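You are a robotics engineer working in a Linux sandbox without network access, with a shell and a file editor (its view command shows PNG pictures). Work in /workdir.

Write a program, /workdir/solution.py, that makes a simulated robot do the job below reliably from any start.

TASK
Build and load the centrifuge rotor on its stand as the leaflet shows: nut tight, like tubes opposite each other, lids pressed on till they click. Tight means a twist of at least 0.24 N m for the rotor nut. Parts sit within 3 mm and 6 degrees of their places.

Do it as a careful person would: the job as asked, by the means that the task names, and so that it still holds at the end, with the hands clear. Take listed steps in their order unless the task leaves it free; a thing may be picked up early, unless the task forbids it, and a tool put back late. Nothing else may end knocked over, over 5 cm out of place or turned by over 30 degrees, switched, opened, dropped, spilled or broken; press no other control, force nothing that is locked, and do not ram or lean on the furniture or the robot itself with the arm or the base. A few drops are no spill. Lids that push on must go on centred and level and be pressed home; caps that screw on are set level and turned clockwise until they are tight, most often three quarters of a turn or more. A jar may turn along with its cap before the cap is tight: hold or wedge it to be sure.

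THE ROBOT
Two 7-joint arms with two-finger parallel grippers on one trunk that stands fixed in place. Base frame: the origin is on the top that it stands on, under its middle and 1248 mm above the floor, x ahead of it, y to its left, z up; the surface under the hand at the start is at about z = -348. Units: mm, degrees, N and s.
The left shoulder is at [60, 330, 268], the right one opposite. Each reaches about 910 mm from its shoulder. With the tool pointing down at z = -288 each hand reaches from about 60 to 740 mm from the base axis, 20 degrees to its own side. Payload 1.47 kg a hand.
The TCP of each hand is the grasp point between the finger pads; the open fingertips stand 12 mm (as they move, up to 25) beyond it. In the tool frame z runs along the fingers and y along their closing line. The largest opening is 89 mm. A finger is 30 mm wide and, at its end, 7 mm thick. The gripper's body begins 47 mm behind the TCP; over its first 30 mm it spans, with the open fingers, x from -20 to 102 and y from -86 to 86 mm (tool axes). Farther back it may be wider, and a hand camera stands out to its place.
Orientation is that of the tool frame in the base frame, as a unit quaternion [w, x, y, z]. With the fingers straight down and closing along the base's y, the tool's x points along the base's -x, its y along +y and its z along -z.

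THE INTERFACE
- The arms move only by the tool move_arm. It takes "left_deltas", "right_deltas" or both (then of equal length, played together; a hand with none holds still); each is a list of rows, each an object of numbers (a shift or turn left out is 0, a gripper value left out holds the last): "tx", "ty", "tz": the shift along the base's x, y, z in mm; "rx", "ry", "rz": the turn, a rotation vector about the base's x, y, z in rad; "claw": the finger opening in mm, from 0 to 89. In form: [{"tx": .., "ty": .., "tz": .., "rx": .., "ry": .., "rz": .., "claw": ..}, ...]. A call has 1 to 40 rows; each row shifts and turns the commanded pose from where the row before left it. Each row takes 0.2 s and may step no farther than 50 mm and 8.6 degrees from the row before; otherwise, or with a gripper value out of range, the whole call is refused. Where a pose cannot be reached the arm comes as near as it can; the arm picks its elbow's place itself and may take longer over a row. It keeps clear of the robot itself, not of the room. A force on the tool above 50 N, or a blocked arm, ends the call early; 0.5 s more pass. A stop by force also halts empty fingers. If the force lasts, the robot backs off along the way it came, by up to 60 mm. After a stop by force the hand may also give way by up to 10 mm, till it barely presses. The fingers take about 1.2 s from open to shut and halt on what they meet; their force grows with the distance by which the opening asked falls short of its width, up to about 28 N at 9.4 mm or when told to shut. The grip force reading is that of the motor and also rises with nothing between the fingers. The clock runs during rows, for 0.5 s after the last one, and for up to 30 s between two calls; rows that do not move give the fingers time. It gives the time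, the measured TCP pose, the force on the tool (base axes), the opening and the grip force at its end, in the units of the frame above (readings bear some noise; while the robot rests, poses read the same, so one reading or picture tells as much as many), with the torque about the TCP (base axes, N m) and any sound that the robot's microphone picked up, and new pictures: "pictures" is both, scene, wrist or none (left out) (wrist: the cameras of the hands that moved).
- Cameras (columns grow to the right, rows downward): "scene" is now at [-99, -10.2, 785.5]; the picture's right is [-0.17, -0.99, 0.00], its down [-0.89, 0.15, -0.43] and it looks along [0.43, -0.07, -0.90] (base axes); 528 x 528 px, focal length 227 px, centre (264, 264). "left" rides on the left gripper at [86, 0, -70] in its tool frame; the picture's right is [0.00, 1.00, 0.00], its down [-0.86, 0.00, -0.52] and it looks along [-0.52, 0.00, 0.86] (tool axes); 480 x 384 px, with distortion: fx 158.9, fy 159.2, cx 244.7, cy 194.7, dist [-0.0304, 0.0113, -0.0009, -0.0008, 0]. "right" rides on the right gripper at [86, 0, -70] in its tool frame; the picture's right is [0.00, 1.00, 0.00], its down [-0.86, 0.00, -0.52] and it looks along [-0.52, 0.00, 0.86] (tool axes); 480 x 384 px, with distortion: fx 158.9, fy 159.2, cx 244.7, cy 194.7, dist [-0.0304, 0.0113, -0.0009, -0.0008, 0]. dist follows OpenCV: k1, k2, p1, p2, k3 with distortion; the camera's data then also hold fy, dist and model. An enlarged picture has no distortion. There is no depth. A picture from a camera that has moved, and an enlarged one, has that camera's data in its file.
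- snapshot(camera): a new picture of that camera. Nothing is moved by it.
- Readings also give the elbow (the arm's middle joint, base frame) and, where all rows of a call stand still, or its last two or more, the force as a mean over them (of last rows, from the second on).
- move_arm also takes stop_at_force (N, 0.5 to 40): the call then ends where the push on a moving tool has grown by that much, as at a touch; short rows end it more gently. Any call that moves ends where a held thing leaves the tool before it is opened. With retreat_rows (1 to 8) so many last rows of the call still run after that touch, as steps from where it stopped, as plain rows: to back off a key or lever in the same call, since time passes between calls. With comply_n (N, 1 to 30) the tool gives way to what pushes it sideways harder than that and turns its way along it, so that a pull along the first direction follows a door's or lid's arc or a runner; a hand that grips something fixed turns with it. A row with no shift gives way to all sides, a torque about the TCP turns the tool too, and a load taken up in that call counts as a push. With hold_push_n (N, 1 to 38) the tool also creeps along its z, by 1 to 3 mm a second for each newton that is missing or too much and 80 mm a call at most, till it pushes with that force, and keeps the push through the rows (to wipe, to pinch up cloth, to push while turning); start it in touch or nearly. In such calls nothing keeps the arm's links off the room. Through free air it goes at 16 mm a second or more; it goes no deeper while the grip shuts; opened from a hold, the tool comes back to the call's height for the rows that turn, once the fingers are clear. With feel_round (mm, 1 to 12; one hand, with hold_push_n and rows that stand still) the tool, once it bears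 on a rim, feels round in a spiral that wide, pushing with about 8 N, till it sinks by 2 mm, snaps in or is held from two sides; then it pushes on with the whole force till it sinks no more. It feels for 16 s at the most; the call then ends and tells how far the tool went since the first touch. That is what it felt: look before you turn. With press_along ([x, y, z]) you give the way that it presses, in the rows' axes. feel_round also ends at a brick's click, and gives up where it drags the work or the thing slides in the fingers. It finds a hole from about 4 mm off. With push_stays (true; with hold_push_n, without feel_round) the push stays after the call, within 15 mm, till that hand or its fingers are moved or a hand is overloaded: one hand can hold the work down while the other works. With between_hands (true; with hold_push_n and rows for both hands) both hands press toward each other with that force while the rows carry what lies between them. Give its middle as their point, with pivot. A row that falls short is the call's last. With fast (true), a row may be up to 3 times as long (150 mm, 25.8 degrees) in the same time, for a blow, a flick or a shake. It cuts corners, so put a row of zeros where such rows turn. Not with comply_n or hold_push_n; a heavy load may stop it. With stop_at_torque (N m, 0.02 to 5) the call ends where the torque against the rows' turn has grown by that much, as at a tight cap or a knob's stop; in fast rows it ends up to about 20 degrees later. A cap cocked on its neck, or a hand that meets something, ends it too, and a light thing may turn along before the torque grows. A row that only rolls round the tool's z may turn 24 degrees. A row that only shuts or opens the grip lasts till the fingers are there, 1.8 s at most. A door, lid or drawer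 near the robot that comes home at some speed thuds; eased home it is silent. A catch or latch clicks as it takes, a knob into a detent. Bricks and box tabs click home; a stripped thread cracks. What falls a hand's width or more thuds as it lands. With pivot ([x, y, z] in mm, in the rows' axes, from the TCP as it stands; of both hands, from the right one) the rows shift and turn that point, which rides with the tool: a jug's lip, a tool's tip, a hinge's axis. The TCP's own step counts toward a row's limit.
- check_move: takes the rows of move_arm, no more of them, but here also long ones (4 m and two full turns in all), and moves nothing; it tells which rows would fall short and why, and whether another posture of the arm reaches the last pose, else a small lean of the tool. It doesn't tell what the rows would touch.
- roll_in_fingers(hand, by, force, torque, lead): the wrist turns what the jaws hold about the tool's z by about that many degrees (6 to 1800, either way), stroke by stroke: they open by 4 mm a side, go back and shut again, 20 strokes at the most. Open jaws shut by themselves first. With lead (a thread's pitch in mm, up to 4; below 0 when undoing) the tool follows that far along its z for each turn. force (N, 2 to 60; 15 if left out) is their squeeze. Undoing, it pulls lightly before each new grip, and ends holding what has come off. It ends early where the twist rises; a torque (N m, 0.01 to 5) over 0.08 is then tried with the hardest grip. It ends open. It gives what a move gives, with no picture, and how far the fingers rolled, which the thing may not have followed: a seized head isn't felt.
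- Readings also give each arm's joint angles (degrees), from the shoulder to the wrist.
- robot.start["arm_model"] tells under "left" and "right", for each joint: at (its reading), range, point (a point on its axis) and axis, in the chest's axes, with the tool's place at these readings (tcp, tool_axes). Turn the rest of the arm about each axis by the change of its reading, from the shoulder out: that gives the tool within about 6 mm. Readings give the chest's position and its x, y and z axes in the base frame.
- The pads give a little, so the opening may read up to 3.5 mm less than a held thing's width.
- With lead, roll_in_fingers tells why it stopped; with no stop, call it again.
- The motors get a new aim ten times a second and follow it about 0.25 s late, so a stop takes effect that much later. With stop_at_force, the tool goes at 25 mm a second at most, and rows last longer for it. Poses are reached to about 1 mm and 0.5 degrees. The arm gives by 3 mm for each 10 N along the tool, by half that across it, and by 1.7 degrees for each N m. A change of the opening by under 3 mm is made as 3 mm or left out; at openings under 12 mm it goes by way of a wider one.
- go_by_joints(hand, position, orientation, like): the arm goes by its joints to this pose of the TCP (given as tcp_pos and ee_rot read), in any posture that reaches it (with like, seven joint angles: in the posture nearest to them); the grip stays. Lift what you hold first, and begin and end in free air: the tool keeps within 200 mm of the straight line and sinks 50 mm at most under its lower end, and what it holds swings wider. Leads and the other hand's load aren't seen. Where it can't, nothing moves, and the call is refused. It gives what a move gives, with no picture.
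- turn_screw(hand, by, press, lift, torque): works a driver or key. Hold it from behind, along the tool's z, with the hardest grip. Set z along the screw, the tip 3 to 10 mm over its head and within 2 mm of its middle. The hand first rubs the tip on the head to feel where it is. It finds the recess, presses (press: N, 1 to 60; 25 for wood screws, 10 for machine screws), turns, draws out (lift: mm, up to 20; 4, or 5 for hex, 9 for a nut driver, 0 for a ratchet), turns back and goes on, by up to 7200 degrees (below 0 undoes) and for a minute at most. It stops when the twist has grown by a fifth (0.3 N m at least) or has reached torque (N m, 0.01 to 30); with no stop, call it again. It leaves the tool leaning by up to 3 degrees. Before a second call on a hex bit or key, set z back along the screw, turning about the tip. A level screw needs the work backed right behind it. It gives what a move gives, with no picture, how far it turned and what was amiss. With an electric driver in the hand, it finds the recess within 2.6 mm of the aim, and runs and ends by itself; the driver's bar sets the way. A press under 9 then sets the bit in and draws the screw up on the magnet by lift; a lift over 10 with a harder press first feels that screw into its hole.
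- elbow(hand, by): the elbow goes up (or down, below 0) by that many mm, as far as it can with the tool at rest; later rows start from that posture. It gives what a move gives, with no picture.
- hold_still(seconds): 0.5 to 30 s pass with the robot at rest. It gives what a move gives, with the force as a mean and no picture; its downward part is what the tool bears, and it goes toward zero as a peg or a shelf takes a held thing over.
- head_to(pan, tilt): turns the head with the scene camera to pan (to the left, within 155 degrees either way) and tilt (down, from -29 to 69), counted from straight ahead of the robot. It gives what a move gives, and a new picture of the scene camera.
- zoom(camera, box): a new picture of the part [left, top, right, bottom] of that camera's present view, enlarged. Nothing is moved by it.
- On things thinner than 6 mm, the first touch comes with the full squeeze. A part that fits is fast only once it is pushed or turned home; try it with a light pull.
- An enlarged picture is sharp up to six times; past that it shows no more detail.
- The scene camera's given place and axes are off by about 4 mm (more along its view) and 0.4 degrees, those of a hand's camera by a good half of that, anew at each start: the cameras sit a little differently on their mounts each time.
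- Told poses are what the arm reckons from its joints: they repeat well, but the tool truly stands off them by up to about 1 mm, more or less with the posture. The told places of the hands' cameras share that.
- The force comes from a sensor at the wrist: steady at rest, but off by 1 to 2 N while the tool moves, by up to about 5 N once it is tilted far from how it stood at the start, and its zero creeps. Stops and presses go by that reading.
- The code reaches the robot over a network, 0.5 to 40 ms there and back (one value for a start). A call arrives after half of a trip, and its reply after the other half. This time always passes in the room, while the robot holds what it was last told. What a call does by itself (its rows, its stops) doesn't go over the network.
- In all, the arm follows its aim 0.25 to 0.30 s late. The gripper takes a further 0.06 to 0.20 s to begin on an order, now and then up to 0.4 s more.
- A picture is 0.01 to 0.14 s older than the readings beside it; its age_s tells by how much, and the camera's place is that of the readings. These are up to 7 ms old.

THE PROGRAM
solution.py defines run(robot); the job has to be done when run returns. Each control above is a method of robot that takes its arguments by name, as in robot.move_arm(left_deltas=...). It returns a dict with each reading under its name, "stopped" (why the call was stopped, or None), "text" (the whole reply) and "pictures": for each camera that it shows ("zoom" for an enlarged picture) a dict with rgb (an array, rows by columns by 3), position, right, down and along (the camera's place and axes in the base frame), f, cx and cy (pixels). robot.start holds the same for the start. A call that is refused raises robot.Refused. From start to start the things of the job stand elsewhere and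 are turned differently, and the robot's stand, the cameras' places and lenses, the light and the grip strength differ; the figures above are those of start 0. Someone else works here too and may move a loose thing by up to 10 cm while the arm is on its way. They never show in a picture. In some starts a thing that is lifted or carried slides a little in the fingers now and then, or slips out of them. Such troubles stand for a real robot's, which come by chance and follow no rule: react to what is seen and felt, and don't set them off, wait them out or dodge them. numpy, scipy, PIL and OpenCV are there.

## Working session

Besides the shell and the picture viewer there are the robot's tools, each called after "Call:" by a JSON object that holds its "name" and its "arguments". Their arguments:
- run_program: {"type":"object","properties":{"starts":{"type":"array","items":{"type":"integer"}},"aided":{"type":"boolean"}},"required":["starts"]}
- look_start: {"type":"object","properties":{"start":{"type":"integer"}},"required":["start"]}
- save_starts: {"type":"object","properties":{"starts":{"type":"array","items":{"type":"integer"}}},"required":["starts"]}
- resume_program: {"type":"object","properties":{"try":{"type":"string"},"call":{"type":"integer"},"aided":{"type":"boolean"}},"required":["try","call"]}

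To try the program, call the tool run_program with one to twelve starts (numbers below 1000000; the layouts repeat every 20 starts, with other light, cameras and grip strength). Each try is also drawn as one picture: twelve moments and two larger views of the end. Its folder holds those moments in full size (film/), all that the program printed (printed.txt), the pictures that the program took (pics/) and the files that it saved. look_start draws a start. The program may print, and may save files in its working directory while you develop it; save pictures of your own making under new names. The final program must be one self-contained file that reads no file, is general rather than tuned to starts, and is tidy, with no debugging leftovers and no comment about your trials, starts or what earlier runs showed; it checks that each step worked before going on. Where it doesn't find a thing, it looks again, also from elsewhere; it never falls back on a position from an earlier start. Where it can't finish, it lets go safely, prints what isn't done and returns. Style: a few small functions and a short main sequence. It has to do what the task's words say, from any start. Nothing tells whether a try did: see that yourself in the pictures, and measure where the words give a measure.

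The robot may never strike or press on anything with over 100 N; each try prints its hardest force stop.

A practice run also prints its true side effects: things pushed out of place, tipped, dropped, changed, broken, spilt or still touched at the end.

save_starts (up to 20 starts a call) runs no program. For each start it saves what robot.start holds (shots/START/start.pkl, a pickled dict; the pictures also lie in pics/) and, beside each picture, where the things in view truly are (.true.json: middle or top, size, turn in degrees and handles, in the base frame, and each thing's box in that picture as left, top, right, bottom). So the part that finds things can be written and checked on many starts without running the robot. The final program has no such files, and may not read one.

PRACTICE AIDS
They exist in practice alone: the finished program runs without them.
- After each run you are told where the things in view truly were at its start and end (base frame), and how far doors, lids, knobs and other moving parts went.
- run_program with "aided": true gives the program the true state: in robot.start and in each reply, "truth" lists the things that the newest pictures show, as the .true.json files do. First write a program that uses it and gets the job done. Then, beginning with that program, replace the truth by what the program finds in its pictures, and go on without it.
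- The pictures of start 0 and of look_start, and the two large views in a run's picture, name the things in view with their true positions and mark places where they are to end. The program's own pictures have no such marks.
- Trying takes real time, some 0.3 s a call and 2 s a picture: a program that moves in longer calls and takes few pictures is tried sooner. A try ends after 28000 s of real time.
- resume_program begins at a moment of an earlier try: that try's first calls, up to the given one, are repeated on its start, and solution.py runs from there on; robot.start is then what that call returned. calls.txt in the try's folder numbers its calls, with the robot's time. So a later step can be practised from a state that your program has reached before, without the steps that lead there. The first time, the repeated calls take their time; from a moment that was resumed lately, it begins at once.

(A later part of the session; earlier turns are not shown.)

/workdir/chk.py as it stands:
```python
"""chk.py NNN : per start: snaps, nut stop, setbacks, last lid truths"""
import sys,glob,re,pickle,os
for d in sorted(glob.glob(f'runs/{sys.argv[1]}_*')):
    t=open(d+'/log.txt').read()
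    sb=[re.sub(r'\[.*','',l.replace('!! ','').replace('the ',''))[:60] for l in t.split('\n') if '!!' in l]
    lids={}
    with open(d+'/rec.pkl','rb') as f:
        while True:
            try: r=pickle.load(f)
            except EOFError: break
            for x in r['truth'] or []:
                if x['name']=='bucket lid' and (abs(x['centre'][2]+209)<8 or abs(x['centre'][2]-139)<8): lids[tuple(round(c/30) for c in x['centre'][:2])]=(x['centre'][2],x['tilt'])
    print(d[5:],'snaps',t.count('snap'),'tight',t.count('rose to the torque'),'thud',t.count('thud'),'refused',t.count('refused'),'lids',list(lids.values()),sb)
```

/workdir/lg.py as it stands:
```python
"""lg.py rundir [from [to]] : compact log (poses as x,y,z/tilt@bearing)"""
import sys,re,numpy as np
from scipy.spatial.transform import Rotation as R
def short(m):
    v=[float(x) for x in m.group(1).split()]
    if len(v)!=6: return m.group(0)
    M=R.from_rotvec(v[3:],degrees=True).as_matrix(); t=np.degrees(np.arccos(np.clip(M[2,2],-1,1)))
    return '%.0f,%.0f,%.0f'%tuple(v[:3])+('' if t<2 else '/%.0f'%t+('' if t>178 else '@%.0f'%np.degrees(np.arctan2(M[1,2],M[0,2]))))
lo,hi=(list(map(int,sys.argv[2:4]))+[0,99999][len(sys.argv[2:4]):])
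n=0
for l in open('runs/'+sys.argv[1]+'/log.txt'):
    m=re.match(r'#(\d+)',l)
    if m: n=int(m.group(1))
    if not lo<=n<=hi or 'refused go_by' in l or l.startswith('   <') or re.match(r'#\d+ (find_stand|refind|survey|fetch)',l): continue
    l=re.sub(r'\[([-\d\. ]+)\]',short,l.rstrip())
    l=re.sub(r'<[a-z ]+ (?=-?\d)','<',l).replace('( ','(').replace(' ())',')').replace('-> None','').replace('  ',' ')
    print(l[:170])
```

Call:
{"name": "run_program", "arguments": {"starts": [124,125,126,127,128,129,130,131,132,133,134,141], "aided": true}}

```text
start 124: the program ran to its end; ended at 1485 s after 981 calls; force stops 0; side effects: none; picture: runs/029_start124/film.png
truly, at the start (base frame, mm): rotor stand middle [381.0, 48.0, -284.0], turned 89.0 degrees; rotor yoke middle [388.0, -161.0, -334.0], turned 90.0 degrees; rotor bucket middle [558.0, -171.0, -304.0], turned -95.0 degrees; wide bore adapter middle [418.0, 542.0, -300.0], turned -20.0 degrees; wide culture tube middle [532.0, 285.0, -290.0], turned 177.0 degrees; rotor bucket middle [569.0, -361.0, -304.0], turned 177.0 degrees; slim bore adapter middle [530.0, 435.0, -300.0], turned 8.0 degrees; slim culture tube middle [376.0, 452.0, -283.0], turned 96.0 degrees; wide bore adapter middle [436.0, 209.0, -300.0], turned -3.0 degrees; wide culture tube middle [329.0, 343.0, -290.0], turned 121.0 degrees; rotor bucket middle [334.0, -416.0, -304.0], turned -170.0 degrees; slim bore adapter middle [201.0, 542.0, -300.0], turned 23.0 degrees; slim culture tube middle [264.0, 439.0, -283.0], turned 96.0 degrees; rotor nut middle [354.0, -289.0, -338.0], turned 130.0 degrees; bucket lid middle [322.0, 212.0, -321.0], turned -53.0 degrees; bucket lid middle [562.0, -40.0, -321.0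], turned 27.0 degrees
truly, at the end (base frame, mm): rotor stand middle [452.0, 12.0, -284.0], turned 103.0 degrees; rotor yoke middle [452.0, 12.0, -250.0], turned 103.0 degrees; rotor bucket middle [522.0, 29.0, -274.0], turned 13.0 degrees; wide bore adapter middle [468.0, -59.0, -266.0], turned -97.0 degrees; wide culture tube middle [435.0, 82.0, -252.0], turned 145.0 degrees; rotor bucket middle [468.0, -59.0, -274.0], turned -77.0 degrees; slim bore adapter middle [522.0, 28.0, -266.0], turned -39.0 degrees; slim culture tube middle [522.0, 29.0, -250.0], turned 50.0 degrees; rotor bucket middle [435.0, 82.0, -274.0], turned 103.0 degrees; wide bore adapter middle [435.0, 82.0, -266.0], turned -19.0 degrees; wide culture tube middle [468.0, -59.0, -252.0], turned 75.0 degrees; rotor bucket middle [382.0, -6.0, -274.0], turned 13.0 degrees; slim bore adapter middle [382.0, -6.0, -266.0], turned -24.0 degrees; slim culture tube middle [381.0, -6.0, -250.0], turned -40.0 degrees; rotor nut middle [452.0, 12.0, -226.0], turned 157.0 degrees; bucket lid middle [522.0, 29.0, -209.0], turned -55.0 degrees
calls 979 real 2082 cpu 183

start 125: the program crashed; ended at 2616 s after 1605 calls; force stops 3, the hardest at 74 N; side effects: none; picture: runs/029_start125/film.png
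truly, at the start (base frame, mm): rotor stand middle [384.0, 34.0, -284.0], turned 90.0 degrees; rotor yoke middle [385.0, -160.0, -334.0], turned 86.0 degrees; rotor bucket middle [447.0, -427.0, -304.0], turned -41.0 degrees; wide bore adapter middle [485.0, 541.0, -300.0], turned 176.0 degrees; wide culture tube middle [294.0, 524.0, -290.0], turned -24.0 degrees; rotor bucket middle [211.0, -230.0, -304.0], turned 3.0 degrees; slim bore adapter middle [585.0, 428.0, -300.0], turned 129.0 degrees; slim culture tube middle [376.0, 455.0, -283.0], turned 90.0 degrees; rotor bucket middle [272.0, -445.0, -304.0], turned -18.0 degrees; wide bore adapter middle [356.0, 237.0, -300.0], turned -84.0 degrees; wide culture tube middle [566.0, 538.0, -290.0], turned -126.0 degrees; rotor bucket middle [319.0, -329.0, -304.0], turned -95.0 degrees; slim bore adapter middle [485.0, 365.0, -300.0], turned -5.0 degrees; slim culture tube middle [264.0, 455.0, -283.0], turned 90.0 degrees; rotor nut middle [529.0, -185.0, -338.0], turned -112.0 degrees; bucket lid middle [600.0, -79.0, -321.0], turned -86.0 degrees
truly, at the end (base frame, mm): rotor stand middle [384.0, 35.0, -284.0], turned 90.0 degrees; rotor yoke middle [384.0, 35.0, -250.0], turned 90.0 degrees; rotor bucket middle [383.0, 107.0, -274.0], turned 90.0 degrees; wide bore adapter middle [485.0, 541.0, -300.0], turned 176.0 degrees; wide culture tube middle [294.0, 524.0, -290.0], turned -24.0 degrees; rotor bucket middle [399.0, -183.0, -304.0], turned -150.0 degrees; slim bore adapter middle [585.0, 428.0, -300.0], turned 129.0 degrees; slim culture tube middle [376.0, 455.0, -283.0], turned 90.0 degrees; rotor bucket middle [301.0, 33.0, -267.0], turned 165.0 degrees; wide bore adapter middle [356.0, 237.0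, -300.0], turned -84.0 degrees; wide culture tube middle [566.0, 538.0, -290.0], turned -126.0 degrees; rotor bucket middle [384.0, -38.0, -274.0], turned -90.0 degrees; slim bore adapter middle [485.0, 365.0, -300.0], turned -5.0 degrees; slim culture tube middle [264.0, 455.0, -283.0], turned 90.0 degrees; rotor nut middle [384.0, 35.0, -226.0], turned -74.0 degrees; bucket lid middle [600.0, -79.0, -321.0], turned -86.0 degrees
CRASH RuntimeError('dev cap')
calls 1601 real 3623 cpu 752

start 126: the program ran to its end; ended at 1277 s after 790 calls; force stops 0; side effects: none; picture: runs/029_start126/film.png
truly, at the start (base frame, mm): rotor stand middle [514.0, 63.0, -284.0], turned 91.0 degrees; rotor yoke middle [382.0, -134.0, -334.0], turned 92.0 degrees; rotor bucket middle [607.0, -95.0, -304.0], turned 83.0 degrees; wide bore adapter middle [212.0, 526.0, -300.0], turned 91.0 degrees; wide culture tube middle [480.0, 358.0, -290.0], turned 138.0 degrees; rotor bucket middle [388.0, -384.0, -304.0], turned 163.0 degrees; slim bore adapter middle [633.0, 408.0, -300.0], turned -170.0 degrees; slim culture tube middle [376.0, 455.0, -283.0], turned 90.0 degrees; rotor bucket middle [521.0, -309.0, -304.0], turned 119.0 degrees; wide bore adapter middle [244.0, 382.0, -300.0], turned -71.0 degrees; wide culture tube middle [507.0, 465.0, -290.0], turned 127.0 degrees; rotor bucket middle [193.0, -383.0, -304.0], turned 156.0 degrees; slim bore adapter middle [360.0, 162.0, -300.0], turned 48.0 degrees; slim culture tube middle [264.0, 455.0, -283.0], turned 90.0 degrees; rotor nut middle [553.0, -410.0, -338.0], turned -136.0 degrees; bucket lid middle [460.0, 266.0, -321.0], turned 165.0 degrees
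truly, at the end (base frame, mm): rotor stand middle [513.0, 62.0, -284.0], turned 91.0 degrees; rotor yoke middle [513.0, 62.0, -250.0], turned 89.0 degrees; rotor bucket middle [585.0, 63.0, -274.0], turned 179.0 degrees; wide bore adapter middle [512.0, -10.0, -266.0], turned -31.0 degrees; wide culture tube middle [514.0, 135.0, -252.0], turned 107.0 degrees; rotor bucket middle [515.0, 134.0, -274.0], turned -91.0 degrees; slim bore adapter middle [440.0, 63.0, -266.0], turned 145.0 degrees; slim culture tube middle [584.0, 63.0, -250.0], turned 43.0 degrees; rotor bucket middle [441.0, 63.0, -274.0], turned 179.0 degrees; wide bore adapter middle [514.0, 135.0, -266.0], turned -179.0 degrees; wide culture tube middle [512.0, -10.0, -252.0], turned 67.0 degrees; rotor bucket middle [512.0, -10.0, -274.0], turned 89.0 degrees; slim bore adapter middle [584.0, 63.0, -266.0], turned 32.0 degrees; slim culture tube middle [440.0, 63.0, -250.0], turned -32.0 degrees; rotor nut middle [513.0, 62.0, -226.0], turned -78.0 degrees; bucket lid middle [585.0, 63.0, -209.0], turned 149.0 degrees
calls 788 real 1913 cpu 135

start 127: the program ran to its end; ended at 1373 s after 925 calls; force stops 0; side effects: none; picture: runs/029_start127/film.png
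truly, at the start (base frame, mm): rotor stand middle [486.0, -35.0, -284.0], turned -92.0 degrees; rotor yoke middle [392.0, -280.0, -334.0], turned 90.0 degrees; rotor bucket middle [634.0, -292.0, -304.0], turned 58.0 degrees; wide bore adapter middle [354.0, 288.0, -300.0], turned -107.0 degrees; wide culture tube middle [419.0, 446.0, -290.0], turned 50.0 degrees; rotor bucket middle [547.0, -447.0, -304.0], turned -127.0 degrees; slim bore adapter middle [533.0, 308.0, -300.0], turned -126.0 degrees; slim culture tube middle [369.0, 396.0, -283.0], turned 99.0 degrees; rotor bucket middle [369.0, -430.0, -304.0], turned 45.0 degrees; wide bore adapter middle [342.0, 199.0, -300.0], turned 0.0 degrees; wide culture tube middle [617.0, 118.0, -290.0], turned -121.0 degrees; rotor bucket middle [269.0, -516.0, -304.0], turned -170.0 degrees; slim bore adapter middle [267.0, 298.0, -300.0], turned 54.0 degrees; slim culture tube middle [258.0, 378.0, -283.0], turned 99.0 degrees; rotor nut middle [556.0, -307.0, -338.0], turned 10.0 degrees; bucket lid middle [328.0, -90.0, -321.0], turned -62.0 degrees
truly, at the end (base frame, mm): rotor stand middle [486.0, -35.0, -284.0], turned -92.0 degrees; rotor yoke middle [487.0, -35.0, -250.0], turned 88.0 degrees; rotor bucket middle [484.0, -107.0, -274.0], turned 88.0 degrees; wide bore adapter middle [560.0, -37.0, -266.0], turned -140.0 degrees; wide culture tube middle [415.0, -33.0, -251.0], turned -11.0 degrees; rotor bucket middle [490.0, 37.0, -274.0], turned -92.0 degrees; slim bore adapter middle [490.0, 38.0, -266.0], turned -156.0 degrees; slim culture tube middle [489.0, 38.0, -250.0], turned 51.0 degrees; rotor bucket middle [415.0, -33.0, -274.0], turned 178.0 degrees; wide bore adapter middle [415.0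, -33.0, -266.0], turned -17.0 degrees; wide culture tube middle [559.0, -37.0, -252.0], turned -137.0 degrees; rotor bucket middle [559.0, -37.0, -274.0], turned -2.0 degrees; slim bore adapter middle [483.0, -108.0, -266.0], turned 73.0 degrees; slim culture tube middle [484.0, -108.0, -250.0], turned 102.0 degrees; rotor nut middle [486.0, -35.0, -226.0], turned 113.0 degrees; bucket lid middle [559.0, -37.0, -210.0], turned -63.0 degrees
calls 925 real 2000 cpu 122

start 128: the program ran to its end; ended at 1325 s after 870 calls; force stops 0; side effects: none; picture: runs/029_start128/film.png
truly, at the start (base frame, mm): rotor stand middle [467.0, 49.0, -284.0], turned -3.0 degrees; rotor yoke middle [392.0, -148.0, -334.0], turned 90.0 degrees; rotor bucket middle [505.0, -293.0, -304.0], turned 88.0 degrees; wide bore adapter middle [424.0, 378.0, -300.0], turned -179.0 degrees; wide culture tube middle [417.0, 320.0, -290.0], turned -99.0 degrees; rotor bucket middle [259.0, -444.0, -304.0], turned -125.0 degrees; slim bore adapter middle [515.0, 278.0, -300.0], turned 86.0 degrees; slim culture tube middle [371.0, 464.0, -283.0], turned 89.0 degrees; rotor bucket middle [415.0, -328.0, -304.0], turned -27.0 degrees; wide bore adapter middle [356.0, 542.0, -300.0], turned -140.0 degrees; wide culture tube middle [231.0, 335.0, -290.0], turned -99.0 degrees; rotor bucket middle [315.0, -330.0, -304.0], turned 171.0 degrees; slim bore adapter middle [336.0, 217.0, -300.0], turned 166.0 degrees; slim culture tube middle [259.0, 466.0, -283.0], turned 89.0 degrees; rotor nut middle [202.0, -275.0, -338.0], turned -149.0 degrees; bucket lid middle [421.0, 233.0, -321.0], turned -3.0 degrees
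truly, at the end (base frame, mm): rotor stand middle [544.0, 2.0, -284.0], turned -4.0 degrees; rotor yoke middle [544.0, 2.0, -250.0], turned 86.0 degrees; rotor bucket middle [616.0, -2.0, -274.0], turned 176.0 degrees; wide bore adapter middle [541.0, -70.0, -266.0], turned 86.0 degrees; wide culture tube middle [550.0, 73.0, -252.0], turned -133.0 degrees; rotor bucket middle [541.0, -70.0, -274.0], turned 86.0 degrees; slim bore adapter middle [473.0, 7.0, -266.0], turned 52.0 degrees; slim culture tube middle [616.0, -2.0, -250.0], turned 26.0 degrees; rotor bucket middle [472.0, 7.0, -274.0], turned -4.0 degrees; wide bore adapter middle [550.0, 73.0, -266.0], turned 125.0 degrees; wide culture tube middle [541.0, -70.0, -252.0], turned -119.0 degrees; rotor bucket middle [549.0, 74.0, -274.0], turned 86.0 degrees; slim bore adapter middle [616.0, -2.0, -266.0], turned 132.0 degrees; slim culture tube middle [473.0, 7.0, -250.0], turned -66.0 degrees; rotor nut middle [544.0, 2.0, -226.0], turned 142.0 degrees; bucket lid middle [549.0, 74.0, -209.0], turned -22.0 degrees
calls 870 real 1993 cpu 138

start 129: the program ran to its end; ended at 1265 s after 826 calls; force stops 0; side effects: none; picture: runs/029_start129/film.png
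truly, at the start (base frame, mm): rotor stand middle [392.0, -54.0, -284.0], turned 92.0 degrees; rotor yoke middle [635.0, -190.0, -334.0], turned -74.0 degrees; rotor bucket middle [207.0, -312.0, -304.0], turned -75.0 degrees; wide bore adapter middle [365.0, 118.0, -300.0], turned 97.0 degrees; wide culture tube middle [394.0, 445.0, -290.0], turned 30.0 degrees; rotor bucket middle [365.0, -409.0, -304.0], turned -161.0 degrees; slim bore adapter middle [225.0, 427.0, -300.0], turned -170.0 degrees; slim culture tube middle [368.0, 351.0, -283.0], turned 85.0 degrees; rotor bucket middle [231.0, -428.0, -304.0], turned 140.0 degrees; wide bore adapter middle [434.0, 225.0, -300.0], turned -20.0 degrees; wide culture tube middle [312.0, 355.0, -285.0], turned 85.0 degrees; rotor bucket middle [449.0, -361.0, -304.0], turned 21.0 degrees; slim culture tube middle [257.0, 360.0, -283.0], turned 85.0 degrees; rotor nut middle [306.0, -553.0, -338.0], turned 4.0 degrees; bucket lid middle [437.0, 95.0, -321.0], turned 93.0 degrees; bucket lid middle [629.0, 248.0, -321.0], turned 170.0 degrees
truly, at the end (base frame, mm): rotor stand middle [392.0, -55.0, -284.0], turned 92.0 degrees; rotor yoke middle [392.0, -55.0, -250.0], turned -91.0 degrees; rotor bucket middle [390.0, -127.0, -274.0], turned -91.0 degrees; wide bore adapter middle [393.0, 17.0, -266.0], turned 96.0 degrees; wide culture tube middle [393.0, 18.0, -252.0], turned -45.0 degrees; rotor bucket middle [320.0, -53.0, -274.0], turned -1.0 degrees; slim bore adapter middle [464.0, -56.0, -266.0], turned 157.0 degrees; slim culture tube middle [464.0, -55.0, -250.0], turned 38.0 degrees; rotor bucket middle [393.0, 17.0, -274.0], turned -91.0 degrees; wide bore adapter middle [390.0, -128.0, -266.0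], turned -67.0 degrees; wide culture tube middle [390.0, -127.0, -251.0], turned 23.0 degrees; rotor bucket middle [464.0, -56.0, -274.0], turned 179.0 degrees; rotor nut middle [392.0, -55.0, -226.0], turned 84.0 degrees; bucket lid middle [390.0, -127.0, -209.0], turned 105.0 degrees; bucket lid middle [393.0, 17.0, -209.0], turned 140.0 degrees; bucket lid middle [320.0, -53.0, -209.0], turned 175.0 degrees
calls 823 real 1925 cpu 142

start 130: the program ran to its end; ended at 1143 s after 751 calls; force stops 0; side effects: none; picture: runs/029_start130/film.png
truly, at the start (base frame, mm): rotor stand middle [390.0, -62.0, -284.0], turned 84.0 degrees; rotor yoke middle [393.0, -260.0, -334.0], turned 90.0 degrees; rotor bucket middle [305.0, -391.0, -304.0], turned -86.0 degrees; wide bore adapter middle [328.0, 189.0, -300.0], turned 74.0 degrees; wide culture tube middle [429.0, 292.0, -290.0], turned -158.0 degrees; rotor bucket middle [511.0, -539.0, -304.0], turned 136.0 degrees; slim bore adapter middle [417.0, 190.0, -300.0], turned 123.0 degrees; slim culture tube middle [376.0, 355.0, -283.0], turned 90.0 degrees; rotor bucket middle [437.0, -414.0, -304.0], turned 171.0 degrees; wide bore adapter middle [420.0, 115.0, -300.0], turned -147.0 degrees; wide culture tube middle [254.0, 277.0, -290.0], turned 93.0 degrees; slim bore adapter middle [366.0, 287.0, -300.0], turned -76.0 degrees; slim culture tube middle [264.0, 355.0, -283.0], turned 90.0 degrees; rotor nut middle [572.0, -323.0, -338.0], turned -54.0 degrees; bucket lid middle [565.0, 217.0, -321.0], turned -33.0 degrees; bucket lid middle [630.0, 8.0, -321.0], turned 2.0 degrees
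truly, at the end (base frame, mm): rotor stand middle [390.0, -62.0, -284.0], turned 84.0 degrees; rotor yoke middle [390.0, -62.0, -250.0], turned 174.0 degrees; rotor bucket middle [462.0, -70.0, -274.0], turned -6.0 degrees; wide bore adapter middle [399.0, 11.0, -266.0], turned 53.0 degrees; wide culture tube middle [383.0, -134.0, -252.0], turned 151.0 degrees; rotor bucket middle [383.0, -134.0, -274.0], turned 84.0 degrees; slim bore adapter middle [319.0, -55.0, -266.0], turned 114.0 degrees; slim culture tube middle [318.0, -54.0, -250.0], turned 24.0 degrees; rotor bucket middle [319.0, -55.0, -274.0], turned -6.0 degrees; wide bore adapter middle [383.0, -134.0, -266.0], turned -170.0 degrees; wide culture tube middle [399.0, 11.0, -252.0], turned 101.0 degrees; rotor bucket middle [399.0, 10.0, -274.0], turned 84.0 degrees; slim bore adapter middle [461.0, -71.0, -266.0], turned -142.0 degrees; slim culture tube middle [461.0, -70.0, -250.0], turned -52.0 degrees; rotor nut middle [390.0, -62.0, -226.0], turned -30.0 degrees; bucket lid middle [383.0, -134.0, -209.0], turned -85.0 degrees
calls 750 real 1763 cpu 102

start 131: the program ran to its end; ended at 1139 s after 767 calls; force stops 0; side effects: none; picture: runs/029_start131/film.png
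truly, at the start (base frame, mm): rotor stand middle [389.0, -61.0, -284.0], turned 87.0 degrees; rotor yoke middle [391.0, -270.0, -334.0], turned 98.0 degrees; rotor bucket middle [598.0, -268.0, -304.0], turned -58.0 degrees; wide bore adapter middle [641.0, 367.0, -300.0], turned -117.0 degrees; wide culture tube middle [362.0, 428.0, -290.0], turned -133.0 degrees; rotor bucket middle [412.0, -433.0, -304.0], turned 120.0 degrees; slim bore adapter middle [438.0, 175.0, -300.0], turned -153.0 degrees; slim culture tube middle [376.0, 355.0, -283.0], turned 90.0 degrees; rotor bucket middle [248.0, -440.0, -304.0], turned 96.0 degrees; wide bore adapter middle [278.0, 431.0, -300.0], turned 143.0 degrees; wide culture tube middle [336.0, 123.0, -290.0], turned 177.0 degrees; slim bore adapter middle [575.0, 292.0, -300.0], turned -47.0 degrees; slim culture tube middle [264.0, 355.0, -283.0], turned 90.0 degrees; rotor nut middle [555.0, -515.0, -338.0], turned 155.0 degrees; bucket lid middle [552.0, -52.0, -321.0], turned -148.0 degrees; bucket lid middle [325.0, 232.0, -321.0], turned 70.0 degrees
truly, at the end (base frame, mm): rotor stand middle [389.0, -61.0, -284.0], turned 87.0 degrees; rotor yoke middle [389.0, -61.0, -250.0], turned 87.0 degrees; rotor bucket middle [393.0, 10.0, -274.0], turned -93.0 degrees; wide bore adapter middle [316.0, -59.0, -266.0], turned 180.0 degrees; wide culture tube middle [460.0, -65.0, -252.0], turned 164.0 degrees; rotor bucket middle [386.0, -133.0, -274.0], turned 87.0 degrees; slim bore adapter middle [392.0, 10.0, -266.0], turned -172.0 degrees; slim culture tube middle [392.0, 10.0, -250.0], turned 42.0 degrees; rotor bucket middle [316.0, -59.0, -274.0], turned 177.0 degrees; wide bore adapter middle [461.0,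 -65.0, -266.0], turned 20.0 degrees; wide culture tube middle [316.0, -59.0, -251.0], turned -156.0 degrees; rotor bucket middle [460.0, -65.0, -274.0], turned 177.0 degrees; slim bore adapter middle [386.0, -132.0, -266.0], turned -110.0 degrees; slim culture tube middle [386.0, -132.0, -250.0], turned 161.0 degrees; rotor nut middle [389.0, -61.0, -226.0], turned -149.0 degrees; bucket lid middle [316.0, -59.0, -209.0], turned -166.0 degrees
calls 763 real 1715 cpu 103

start 132: the program ran to its end; ended at 1141 s after 736 calls; force stops 0; side effects: none; picture: runs/029_start132/film.png
truly, at the start (base frame, mm): rotor stand middle [387.0, 11.0, -284.0], turned 99.0 degrees; rotor yoke middle [551.0, -215.0, -334.0], turned 77.0 degrees; rotor bucket middle [431.0, -373.0, -304.0], turned -90.0 degrees; wide bore adapter middle [591.0, 212.0, -300.0], turned 162.0 degrees; wide culture tube middle [324.0, 346.0, -290.0], turned -107.0 degrees; rotor bucket middle [320.0, -312.0, -304.0], turned -74.0 degrees; slim bore adapter middle [420.0, 241.0, -300.0], turned -15.0 degrees; slim culture tube middle [371.0, 425.0, -283.0], turned 83.0 degrees; rotor bucket middle [371.0, -459.0, -304.0], turned 19.0 degrees; wide bore adapter middle [599.0, 358.0, -300.0], turned -93.0 degrees; wide culture tube middle [326.0, 280.0, -290.0], turned 152.0 degrees; rotor bucket middle [219.0, -317.0, -304.0], turned 133.0 degrees; slim bore adapter middle [306.0, 539.0, -300.0], turned -109.0 degrees; slim culture tube middle [260.0, 440.0, -283.0], turned 83.0 degrees; rotor nut middle [387.0, -174.0, -338.0], turned 130.0 degrees; bucket lid middle [582.0, 140.0, -321.0], turned 175.0 degrees
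truly, at the end (base frame, mm): rotor stand middle [387.0, 11.0, -284.0], turned 99.0 degrees; rotor yoke middle [388.0, 11.0, -250.0], turned 99.0 degrees; rotor bucket middle [459.0, 22.0, -274.0], turned 9.0 degrees; wide bore adapter middle [379.0, 83.0, -266.0], turned 141.0 degrees; wide culture tube middle [400.0, -60.0, -252.0], turned -153.0 degrees; rotor bucket middle [317.0, 1.0, -274.0], turned 9.0 degrees; slim bore adapter middle [459.0, 22.0, -266.0], turned -35.0 degrees; slim culture tube middle [458.0, 22.0, -250.0], turned 17.0 degrees; rotor bucket middle [379.0, 83.0, -274.0], turned 99.0 degrees; wide bore adapter middle [400.0, -59.0, -266.0], turned -151.0 degrees; wide culture tube middle [379.0, 84.0, -252.0], turned 146.0 degrees; rotor bucket middle [401.0, -59.0, -274.0], turned 99.0 degrees; slim bore adapter middle [317.0, 2.0, -266.0], turned 158.0 degrees; rotor nut middle [387.0, 11.0, -226.0], turned 132.0 degrees; bucket lid middle [379.0, 83.0, -209.0], turned 155.0 degrees; bucket lid middle [459.0, 22.0, -209.0], turned 59.0 degrees
calls 736 real 1679 cpu 102

start 133: the program ran to its end; ended at 1125 s after 738 calls; force stops 0; side effects: none; picture: runs/029_start133/film.png
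truly, at the start (base frame, mm): rotor stand middle [398.0, -57.0, -284.0], turned 92.0 degrees; rotor yoke middle [393.0, -260.0, -334.0], turned 90.0 degrees; rotor bucket middle [254.0, -417.0, -304.0], turned -32.0 degrees; wide bore adapter middle [316.0, 290.0, -300.0], turned 63.0 degrees; wide culture tube middle [456.0, 335.0, -290.0], turned -174.0 degrees; rotor bucket middle [588.0, -73.0, -304.0], turned 170.0 degrees; slim bore adapter middle [589.0, 13.0, -300.0], turned 108.0 degrees; slim culture tube middle [375.0, 372.0, -283.0], turned 92.0 degrees; rotor bucket middle [500.0, -530.0, -304.0], turned 97.0 degrees; wide bore adapter middle [590.0, 128.0, -300.0], turned -130.0 degrees; wide culture tube middle [546.0, 404.0, -290.0], turned 37.0 degrees; rotor bucket middle [347.0, -455.0, -304.0], turned 157.0 degrees; slim bore adapter middle [357.0, 440.0, -300.0], turned 167.0 degrees; slim culture tube middle [263.0, 368.0, -283.0], turned 92.0 degrees; rotor nut middle [596.0, -212.0, -338.0], turned -166.0 degrees; bucket lid middle [474.0, 81.0, -321.0], turned 83.0 degrees
truly, at the end (base frame, mm): rotor stand middle [398.0, -57.0, -284.0], turned 92.0 degrees; rotor yoke middle [398.0, -57.0, -250.0], turned 92.0 degrees; rotor bucket middle [401.0, -129.0, -274.0], turned 92.0 degrees; wide bore adapter middle [401.0, -128.0, -266.0], turned 19.0 degrees; wide culture tube middle [396.0, 15.0, -252.0], turned 128.0 degrees; rotor bucket middle [396.0, 15.0, -274.0], turned 92.0 degrees; slim bore adapter middle [469.0, -54.0, -266.0], turned 109.0 degrees; slim culture tube middle [469.0, -53.0, -249.0], turned 48.0 degrees; rotor bucket middle [326.0, -60.0, -274.0], turned -178.0 degrees; wide bore adapter middle [396.0, 15.0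, -266.0], turned -157.0 degrees; wide culture tube middle [400.0, -128.0, -252.0], turned -34.0 degrees; rotor bucket middle [470.0, -54.0, -274.0], turned 2.0 degrees; slim bore adapter middle [326.0, -60.0, -266.0], turned 78.0 degrees; rotor nut middle [398.0, -57.0, -226.0], turned -152.0 degrees; bucket lid middle [470.0, -54.0, -209.0], turned 56.0 degrees; bucket lid middle [396.0, 15.0, -209.0], turned 160.0 degrees
calls 738 real 1741 cpu 104

start 134: the program ran to its end; ended at 1195 s after 782 calls; force stops 0; side effects: none; picture: runs/029_start134/film.png
truly, at the start (base frame, mm): rotor stand middle [387.0, 43.0, -284.0], turned 89.0 degrees; rotor yoke middle [393.0, -160.0, -334.0], turned 90.0 degrees; rotor bucket middle [238.0, -436.0, -304.0], turned -61.0 degrees; wide bore adapter middle [519.0, 31.0, -300.0], turned -56.0 degrees; wide culture tube middle [257.0, 545.0, -290.0], turned 157.0 degrees; rotor bucket middle [526.0, -340.0, -304.0], turned 30.0 degrees; slim bore adapter middle [447.0, 312.0, -300.0], turned -96.0 degrees; slim culture tube middle [376.0, 455.0, -283.0], turned 90.0 degrees; rotor bucket middle [628.0, -213.0, -304.0], turned -58.0 degrees; wide bore adapter middle [261.0, 313.0, -300.0], turned -73.0 degrees; wide culture tube middle [636.0, 257.0, -290.0], turned 164.0 degrees; rotor bucket middle [338.0, -333.0, -304.0], turned 17.0 degrees; slim bore adapter middle [189.0, 333.0, -300.0], turned 36.0 degrees; slim culture tube middle [264.0, 455.0, -283.0], turned 90.0 degrees; rotor nut middle [539.0, -105.0, -338.0], turned -119.0 degrees; bucket lid middle [539.0, 122.0, -321.0], turned 137.0 degrees
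truly, at the end (base frame, mm): rotor stand middle [387.0, 43.0, -284.0], turned 89.0 degrees; rotor yoke middle [387.0, 43.0, -250.0], turned 179.0 degrees; rotor bucket middle [388.0, 115.0, -274.0], turned 89.0 degrees; wide bore adapter middle [386.0, -28.0, -266.0], turned -102.0 degrees; wide culture tube middle [388.0, 115.0, -252.0], turned 36.0 degrees; rotor bucket middle [315.0, 45.0, -274.0], turned 179.0 degrees; slim bore adapter middle [315.0, 44.0, -266.0], turned -127.0 degrees; slim culture tube middle [315.0, 44.0, -250.0], turned 44.0 degrees; rotor bucket middle [458.0, 43.0, -274.0], turned -1.0 degrees; wide bore adapter middle [388.0, 115.0, -266.0], turned 0.0 degrees; wide culture tube middle [386.0, -28.0, -252.0], turned 117.0 degrees; rotor bucket middle [386.0, -29.0, -274.0], turned 89.0 degrees; slim bore adapter middle [458.0, 43.0, -266.0], turned 37.0 degrees; slim culture tube middle [457.0, 44.0, -249.0], turned -31.0 degrees; rotor nut middle [387.0, 43.0, -226.0], turned -122.0 degrees; bucket lid middle [458.0, 43.0, -209.0], turned 121.0 degrees
calls 781 real 1803 cpu 115

start 141: the program ran to its end; ended at 1245 s after 815 calls; force stops 0; side effects: none; picture: runs/029_start141/film.png
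truly, at the start (base frame, mm): rotor stand middle [186.0, -1.0, 64.0], turned -83.0 degrees; rotor yoke middle [257.0, 210.0, 14.0], turned -90.0 degrees; wide bore adapter middle [237.0, -336.0, 48.0], turned -176.0 degrees; wide culture tube middle [217.0, -488.0, 58.0], turned 121.0 degrees; rotor bucket middle [111.0, 225.0, 44.0], turned -119.0 degrees; slim bore adapter middle [122.0, -228.0, 48.0], turned 61.0 degrees; slim culture tube middle [274.0, -405.0, 65.0], turned -90.0 degrees; rotor bucket middle [370.0, 365.0, 44.0], turned 170.0 degrees; wide bore adapter middle [365.0, -329.0, 48.0], turned 27.0 degrees; wide culture tube middle [297.0, -492.0, 58.0], turned 29.0 degrees; rotor bucket middle [247.0, 407.0, 44.0], turned 5.0 degrees; slim bore adapter middle [457.0, -285.0, 48.0], turned -53.0 degrees; slim culture tube middle [386.0, -405.0, 65.0], turned -90.0 degrees; rotor nut middle [349.0, 480.0, 10.0], turned -111.0 degrees; bucket lid middle [138.0, -149.0, 27.0], turned -75.0 degrees; bucket lid middle [208.0, -243.0, 27.0], turned 111.0 degrees
truly, at the end (base frame, mm): rotor stand middle [186.0, -1.0, 64.0], turned -83.0 degrees; rotor yoke middle [186.0, -1.0, 98.0], turned -84.0 degrees; rotor bucket middle [179.0, 70.0, 74.0], turned 96.0 degrees; wide bore adapter middle [193.0, -72.0, 82.0], turned -111.0 degrees; wide culture tube middle [193.0, -72.0, 97.0], turned -173.0 degrees; rotor bucket middle [194.0, -73.0, 74.0], turned -84.0 degrees; slim bore adapter middle [258.0, 6.0, 82.0], turned 67.0 degrees; slim culture tube middle [114.0, -7.0, 99.0], turned -113.0 degrees; rotor bucket middle [258.0, 7.0, 74.0], turned -174.0 degrees; wide bore adapter middle [179.0, 70.0, 82.0], turned 138.0 degrees; wide culture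 tube middle [178.0, 70.0, 96.0], turned -139.0 degrees; rotor bucket middle [114.0, -8.0, 74.0], turned 6.0 degrees; slim bore adapter middle [114.0, -7.0, 82.0], turned 103.0 degrees; slim culture tube middle [258.0, 6.0, 98.0], turned 7.0 degrees; rotor nut middle [186.0, -1.0, 122.0], turned 125.0 degrees; bucket lid middle [179.0, 70.0, 139.0], turned -20.0 degrees
calls 815 real 1888 cpu 108
```

```bash
cd /workdir; python3 chk.py 029 | cut -c1-330; python3 lg.py 029_start125 245 760 | grep -v suspects | cut -c1-165 | head -70
```

```text
029_start124 snaps 4 tight 1 thud 1 refused 2 lids [(-209.0, 0), (-209.0, 0)] ["#45 left hand camera doesn't see stand well", '#274 bucket slipped out of fingers']
029_start125 snaps 0 tight 1 thud 0 refused 3 lids [] ["#330 bucket doesn't sit in its place", '#458 right arm finds no way to ', '#575 left arm finds no way to ', '#594 left hand was stopped: stopped in row 1 (left hand): fo', '#601 left arm finds no way to ', '#609 right arm finds no way to ', '#649 right arm finds no way to '
029_start126 snaps 4 tight 1 thud 0 refused 2 lids [(-209.0, 0)] ['#287 bucket is not where it was']
029_start127 snaps 4 tight 1 thud 1 refused 0 lids [] ['#385 slim adapter slipped out of fingers', "#654 slim tube doesn't sit in its place"]
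029_start128 snaps 4 tight 1 thud 0 refused 0 lids [(-209.0, 0)] ["#45 left hand camera doesn't see stand well"]
029_start129 snaps 4 tight 1 thud 0 refused 3 lids [(-209.0, 0)] ['#261 bucket is not where it was']
029_start130 snaps 4 tight 1 thud 0 refused 1 lids [(-209.0, 0)] []
029_start131 snaps 4 tight 1 thud 0 refused 4 lids [(-209.0, 0), (-209.0, 0)] []
029_start132 snaps 4 tight 1 thud 0 refused 0 lids [(-209.0, 0)] []
029_start133 snaps 4 tight 1 thud 0 refused 0 lids [(-209.0, 0)] []
029_start134 snaps 4 tight 1 thud 0 refused 1 lids [(-209.0, 0)] ['#385 slim adapter is not where it was']
029_start141 snaps 4 tight 1 thud 0 refused 0 lids [(139.0, 0)] []
#247 measure (right [bucket] (4 4 6)) -> <384,106,-318 r0.67> nominal 385,105,-319
== step 3 bucket at call 247
#260 approach (right <320,-331,-348 r0.67> 0,0,97/180) -> <319,-331,-348 r0.69>
#270 look_at_held (right) <-0,1,97/180 r0.65>
#271 measure (right [yoke] (5 5 0.70)) -> <385,34,-265 r0.58> nominal 385,34,-264
#275 lower_into_seat (right [bucket] 384,-38,-319) -> short 0.2
#279 measure (right [bucket] (4 4 6)) -> <385,-39,-318 r0.67> nominal 384,-38,-319
== step 4 bucket at call 279
#295 approach (right <273,-447,-349 r0.76> 0,0,97/180) -> <273,-446,-349 r0.68>
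#306 look_at_held (right) <-5,0,100/178@1 r0.59>
#307 measure (right [yoke] (5 5 0.70)) -> <385,33,-265 r0.56> nominal 385,34,-264
#312  move_arm: the right tool went since the first touch: [-9.5, 1.9, -2.6]
#312 lower_into_seat (right [bucket] 313,33,-319) -> short 5.0
#317 measure (right [bucket] (4 4 6)) -> <307,33,-315 r0.21> nominal 313,33,-319
#324 measure (right [bucket] (4 4 6)) -> <316,34,-323 r0.19> nominal 313,33,-319
#330 measure (right [bucket] (4 4 6)) -> <309,34,-316 r0.17> nominal 313,33,-319
#330 !! the bucket doesn't sit in its place
#355 examine (<281,23,-260/180 r0.47>) ()
#369 examine (<189,-8,-348 r0.34>) ()
#392 examine (<233,150,-348 r0.28>) ()
#406 examine (<245,148,-348 r0.22>) ()
#425 examine (<282,21,-348 r0.49>) ()
#440 examine (<432,445,-260/180 r0.27>) (<376,454,-343 r0.71>)
#458 !! the right arm finds no way to [ 77. -110. -133.]
#458 examine (<178,-111,-348 r0.38>) ()
#473 examine (<234,-66,-348 r0.31>) ()
#492 examine (<267,42,-260/180 r0.50>) ()
#506 examine (<281,56,-348 r0.48>) ()
#529 examine (<478,37,-324/90@110 r0.22>) ()
#544 examine (<466,81,-324/90@-90 r0.21>) (<529,8,-348 r0.64>)
#567 examine (<468,649,-348 r0.27>) ()
#575 !! the left arm finds no way to [ 75. 402. -132.]
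#575 examine (<175,402,-348 r0.24>) ()
#594  move_arm: stopped in row 1 (left hand): the force on the tool passed its limit at 74 N (the readings are from after the stop); the commanded pose is now the me
#594 !! the left hand was stopped: stopped in row 1 (left hand): the force on the tool passed its limit at 74 N (the readings are from after the stop); the commanded
#594 examine (<212,437,-348 r0.30>) (<264,453,-343 r0.44>)
#601 !! the left arm finds no way to [ 37. 439. -132.]
#601 examine (<137,439,-260/180 r0.28>) ()
#609 !! the right arm finds no way to [ 894. -310. -133.]
#615 examine (<793,-309,-260/180 r0.28>) ()
#632 examine (<482,187,-324/90@70 r0.25>) ()
#649 !! the right arm finds no way to [ -0. -211. -133.]
#649 examine (<101,-212,-348 r0.14>) ()
#657 !! the right arm finds no way to [ 61. -294. -133.]
#657 examine (<162,-296,-348 r0.12>) ()
#677 examine (<420,-61,-348 r0.32>) (<413,-51,-254/179 r0.49>)
#693 approach (right <211,-231,-348 r0.61> 0,0,101/160@135) -> <211,-231,-348 r0.64>
#708 look_at_held (right) <33,-0,95/161@180 r0.81>
#709 measure (right [yoke] (5 5 0.70)) -> <385,34,-265 r0.50> nominal 385,34,-264
#712 lower_into_seat (right [bucket] 313,34,-319) -> short 93.2
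#718 look_at_held (right) <33,-0,95/160@179 r0.80>
#719 measure (right [yoke] (5 5 0.70)) -> <385,33,-265 r0.48> nominal 385,34,-264
#722 lower_into_seat (right [bucket] 314,34,-319) -> short 92.9
#728 look_at_held (right) <32,-1,95/160@178 r0.79>
#729 measure (right [yoke] (5 5 0.70)) -> <385,34,-265 r0.48> nominal 385,34,-264
#732 lower_into_seat (right [bucket] 313,34,-319) -> short 93.0
#732 !! the bucket doesn't go in
#738 look_at_held (right) <32,-0,95/161@177 r0.80>
#742 put_down (right 419,-218,-348 ) 
#755 approach (right <419,-218,-348 r1.00> 0,0,97/180) -> <419,-217,-349 r0.74>
```

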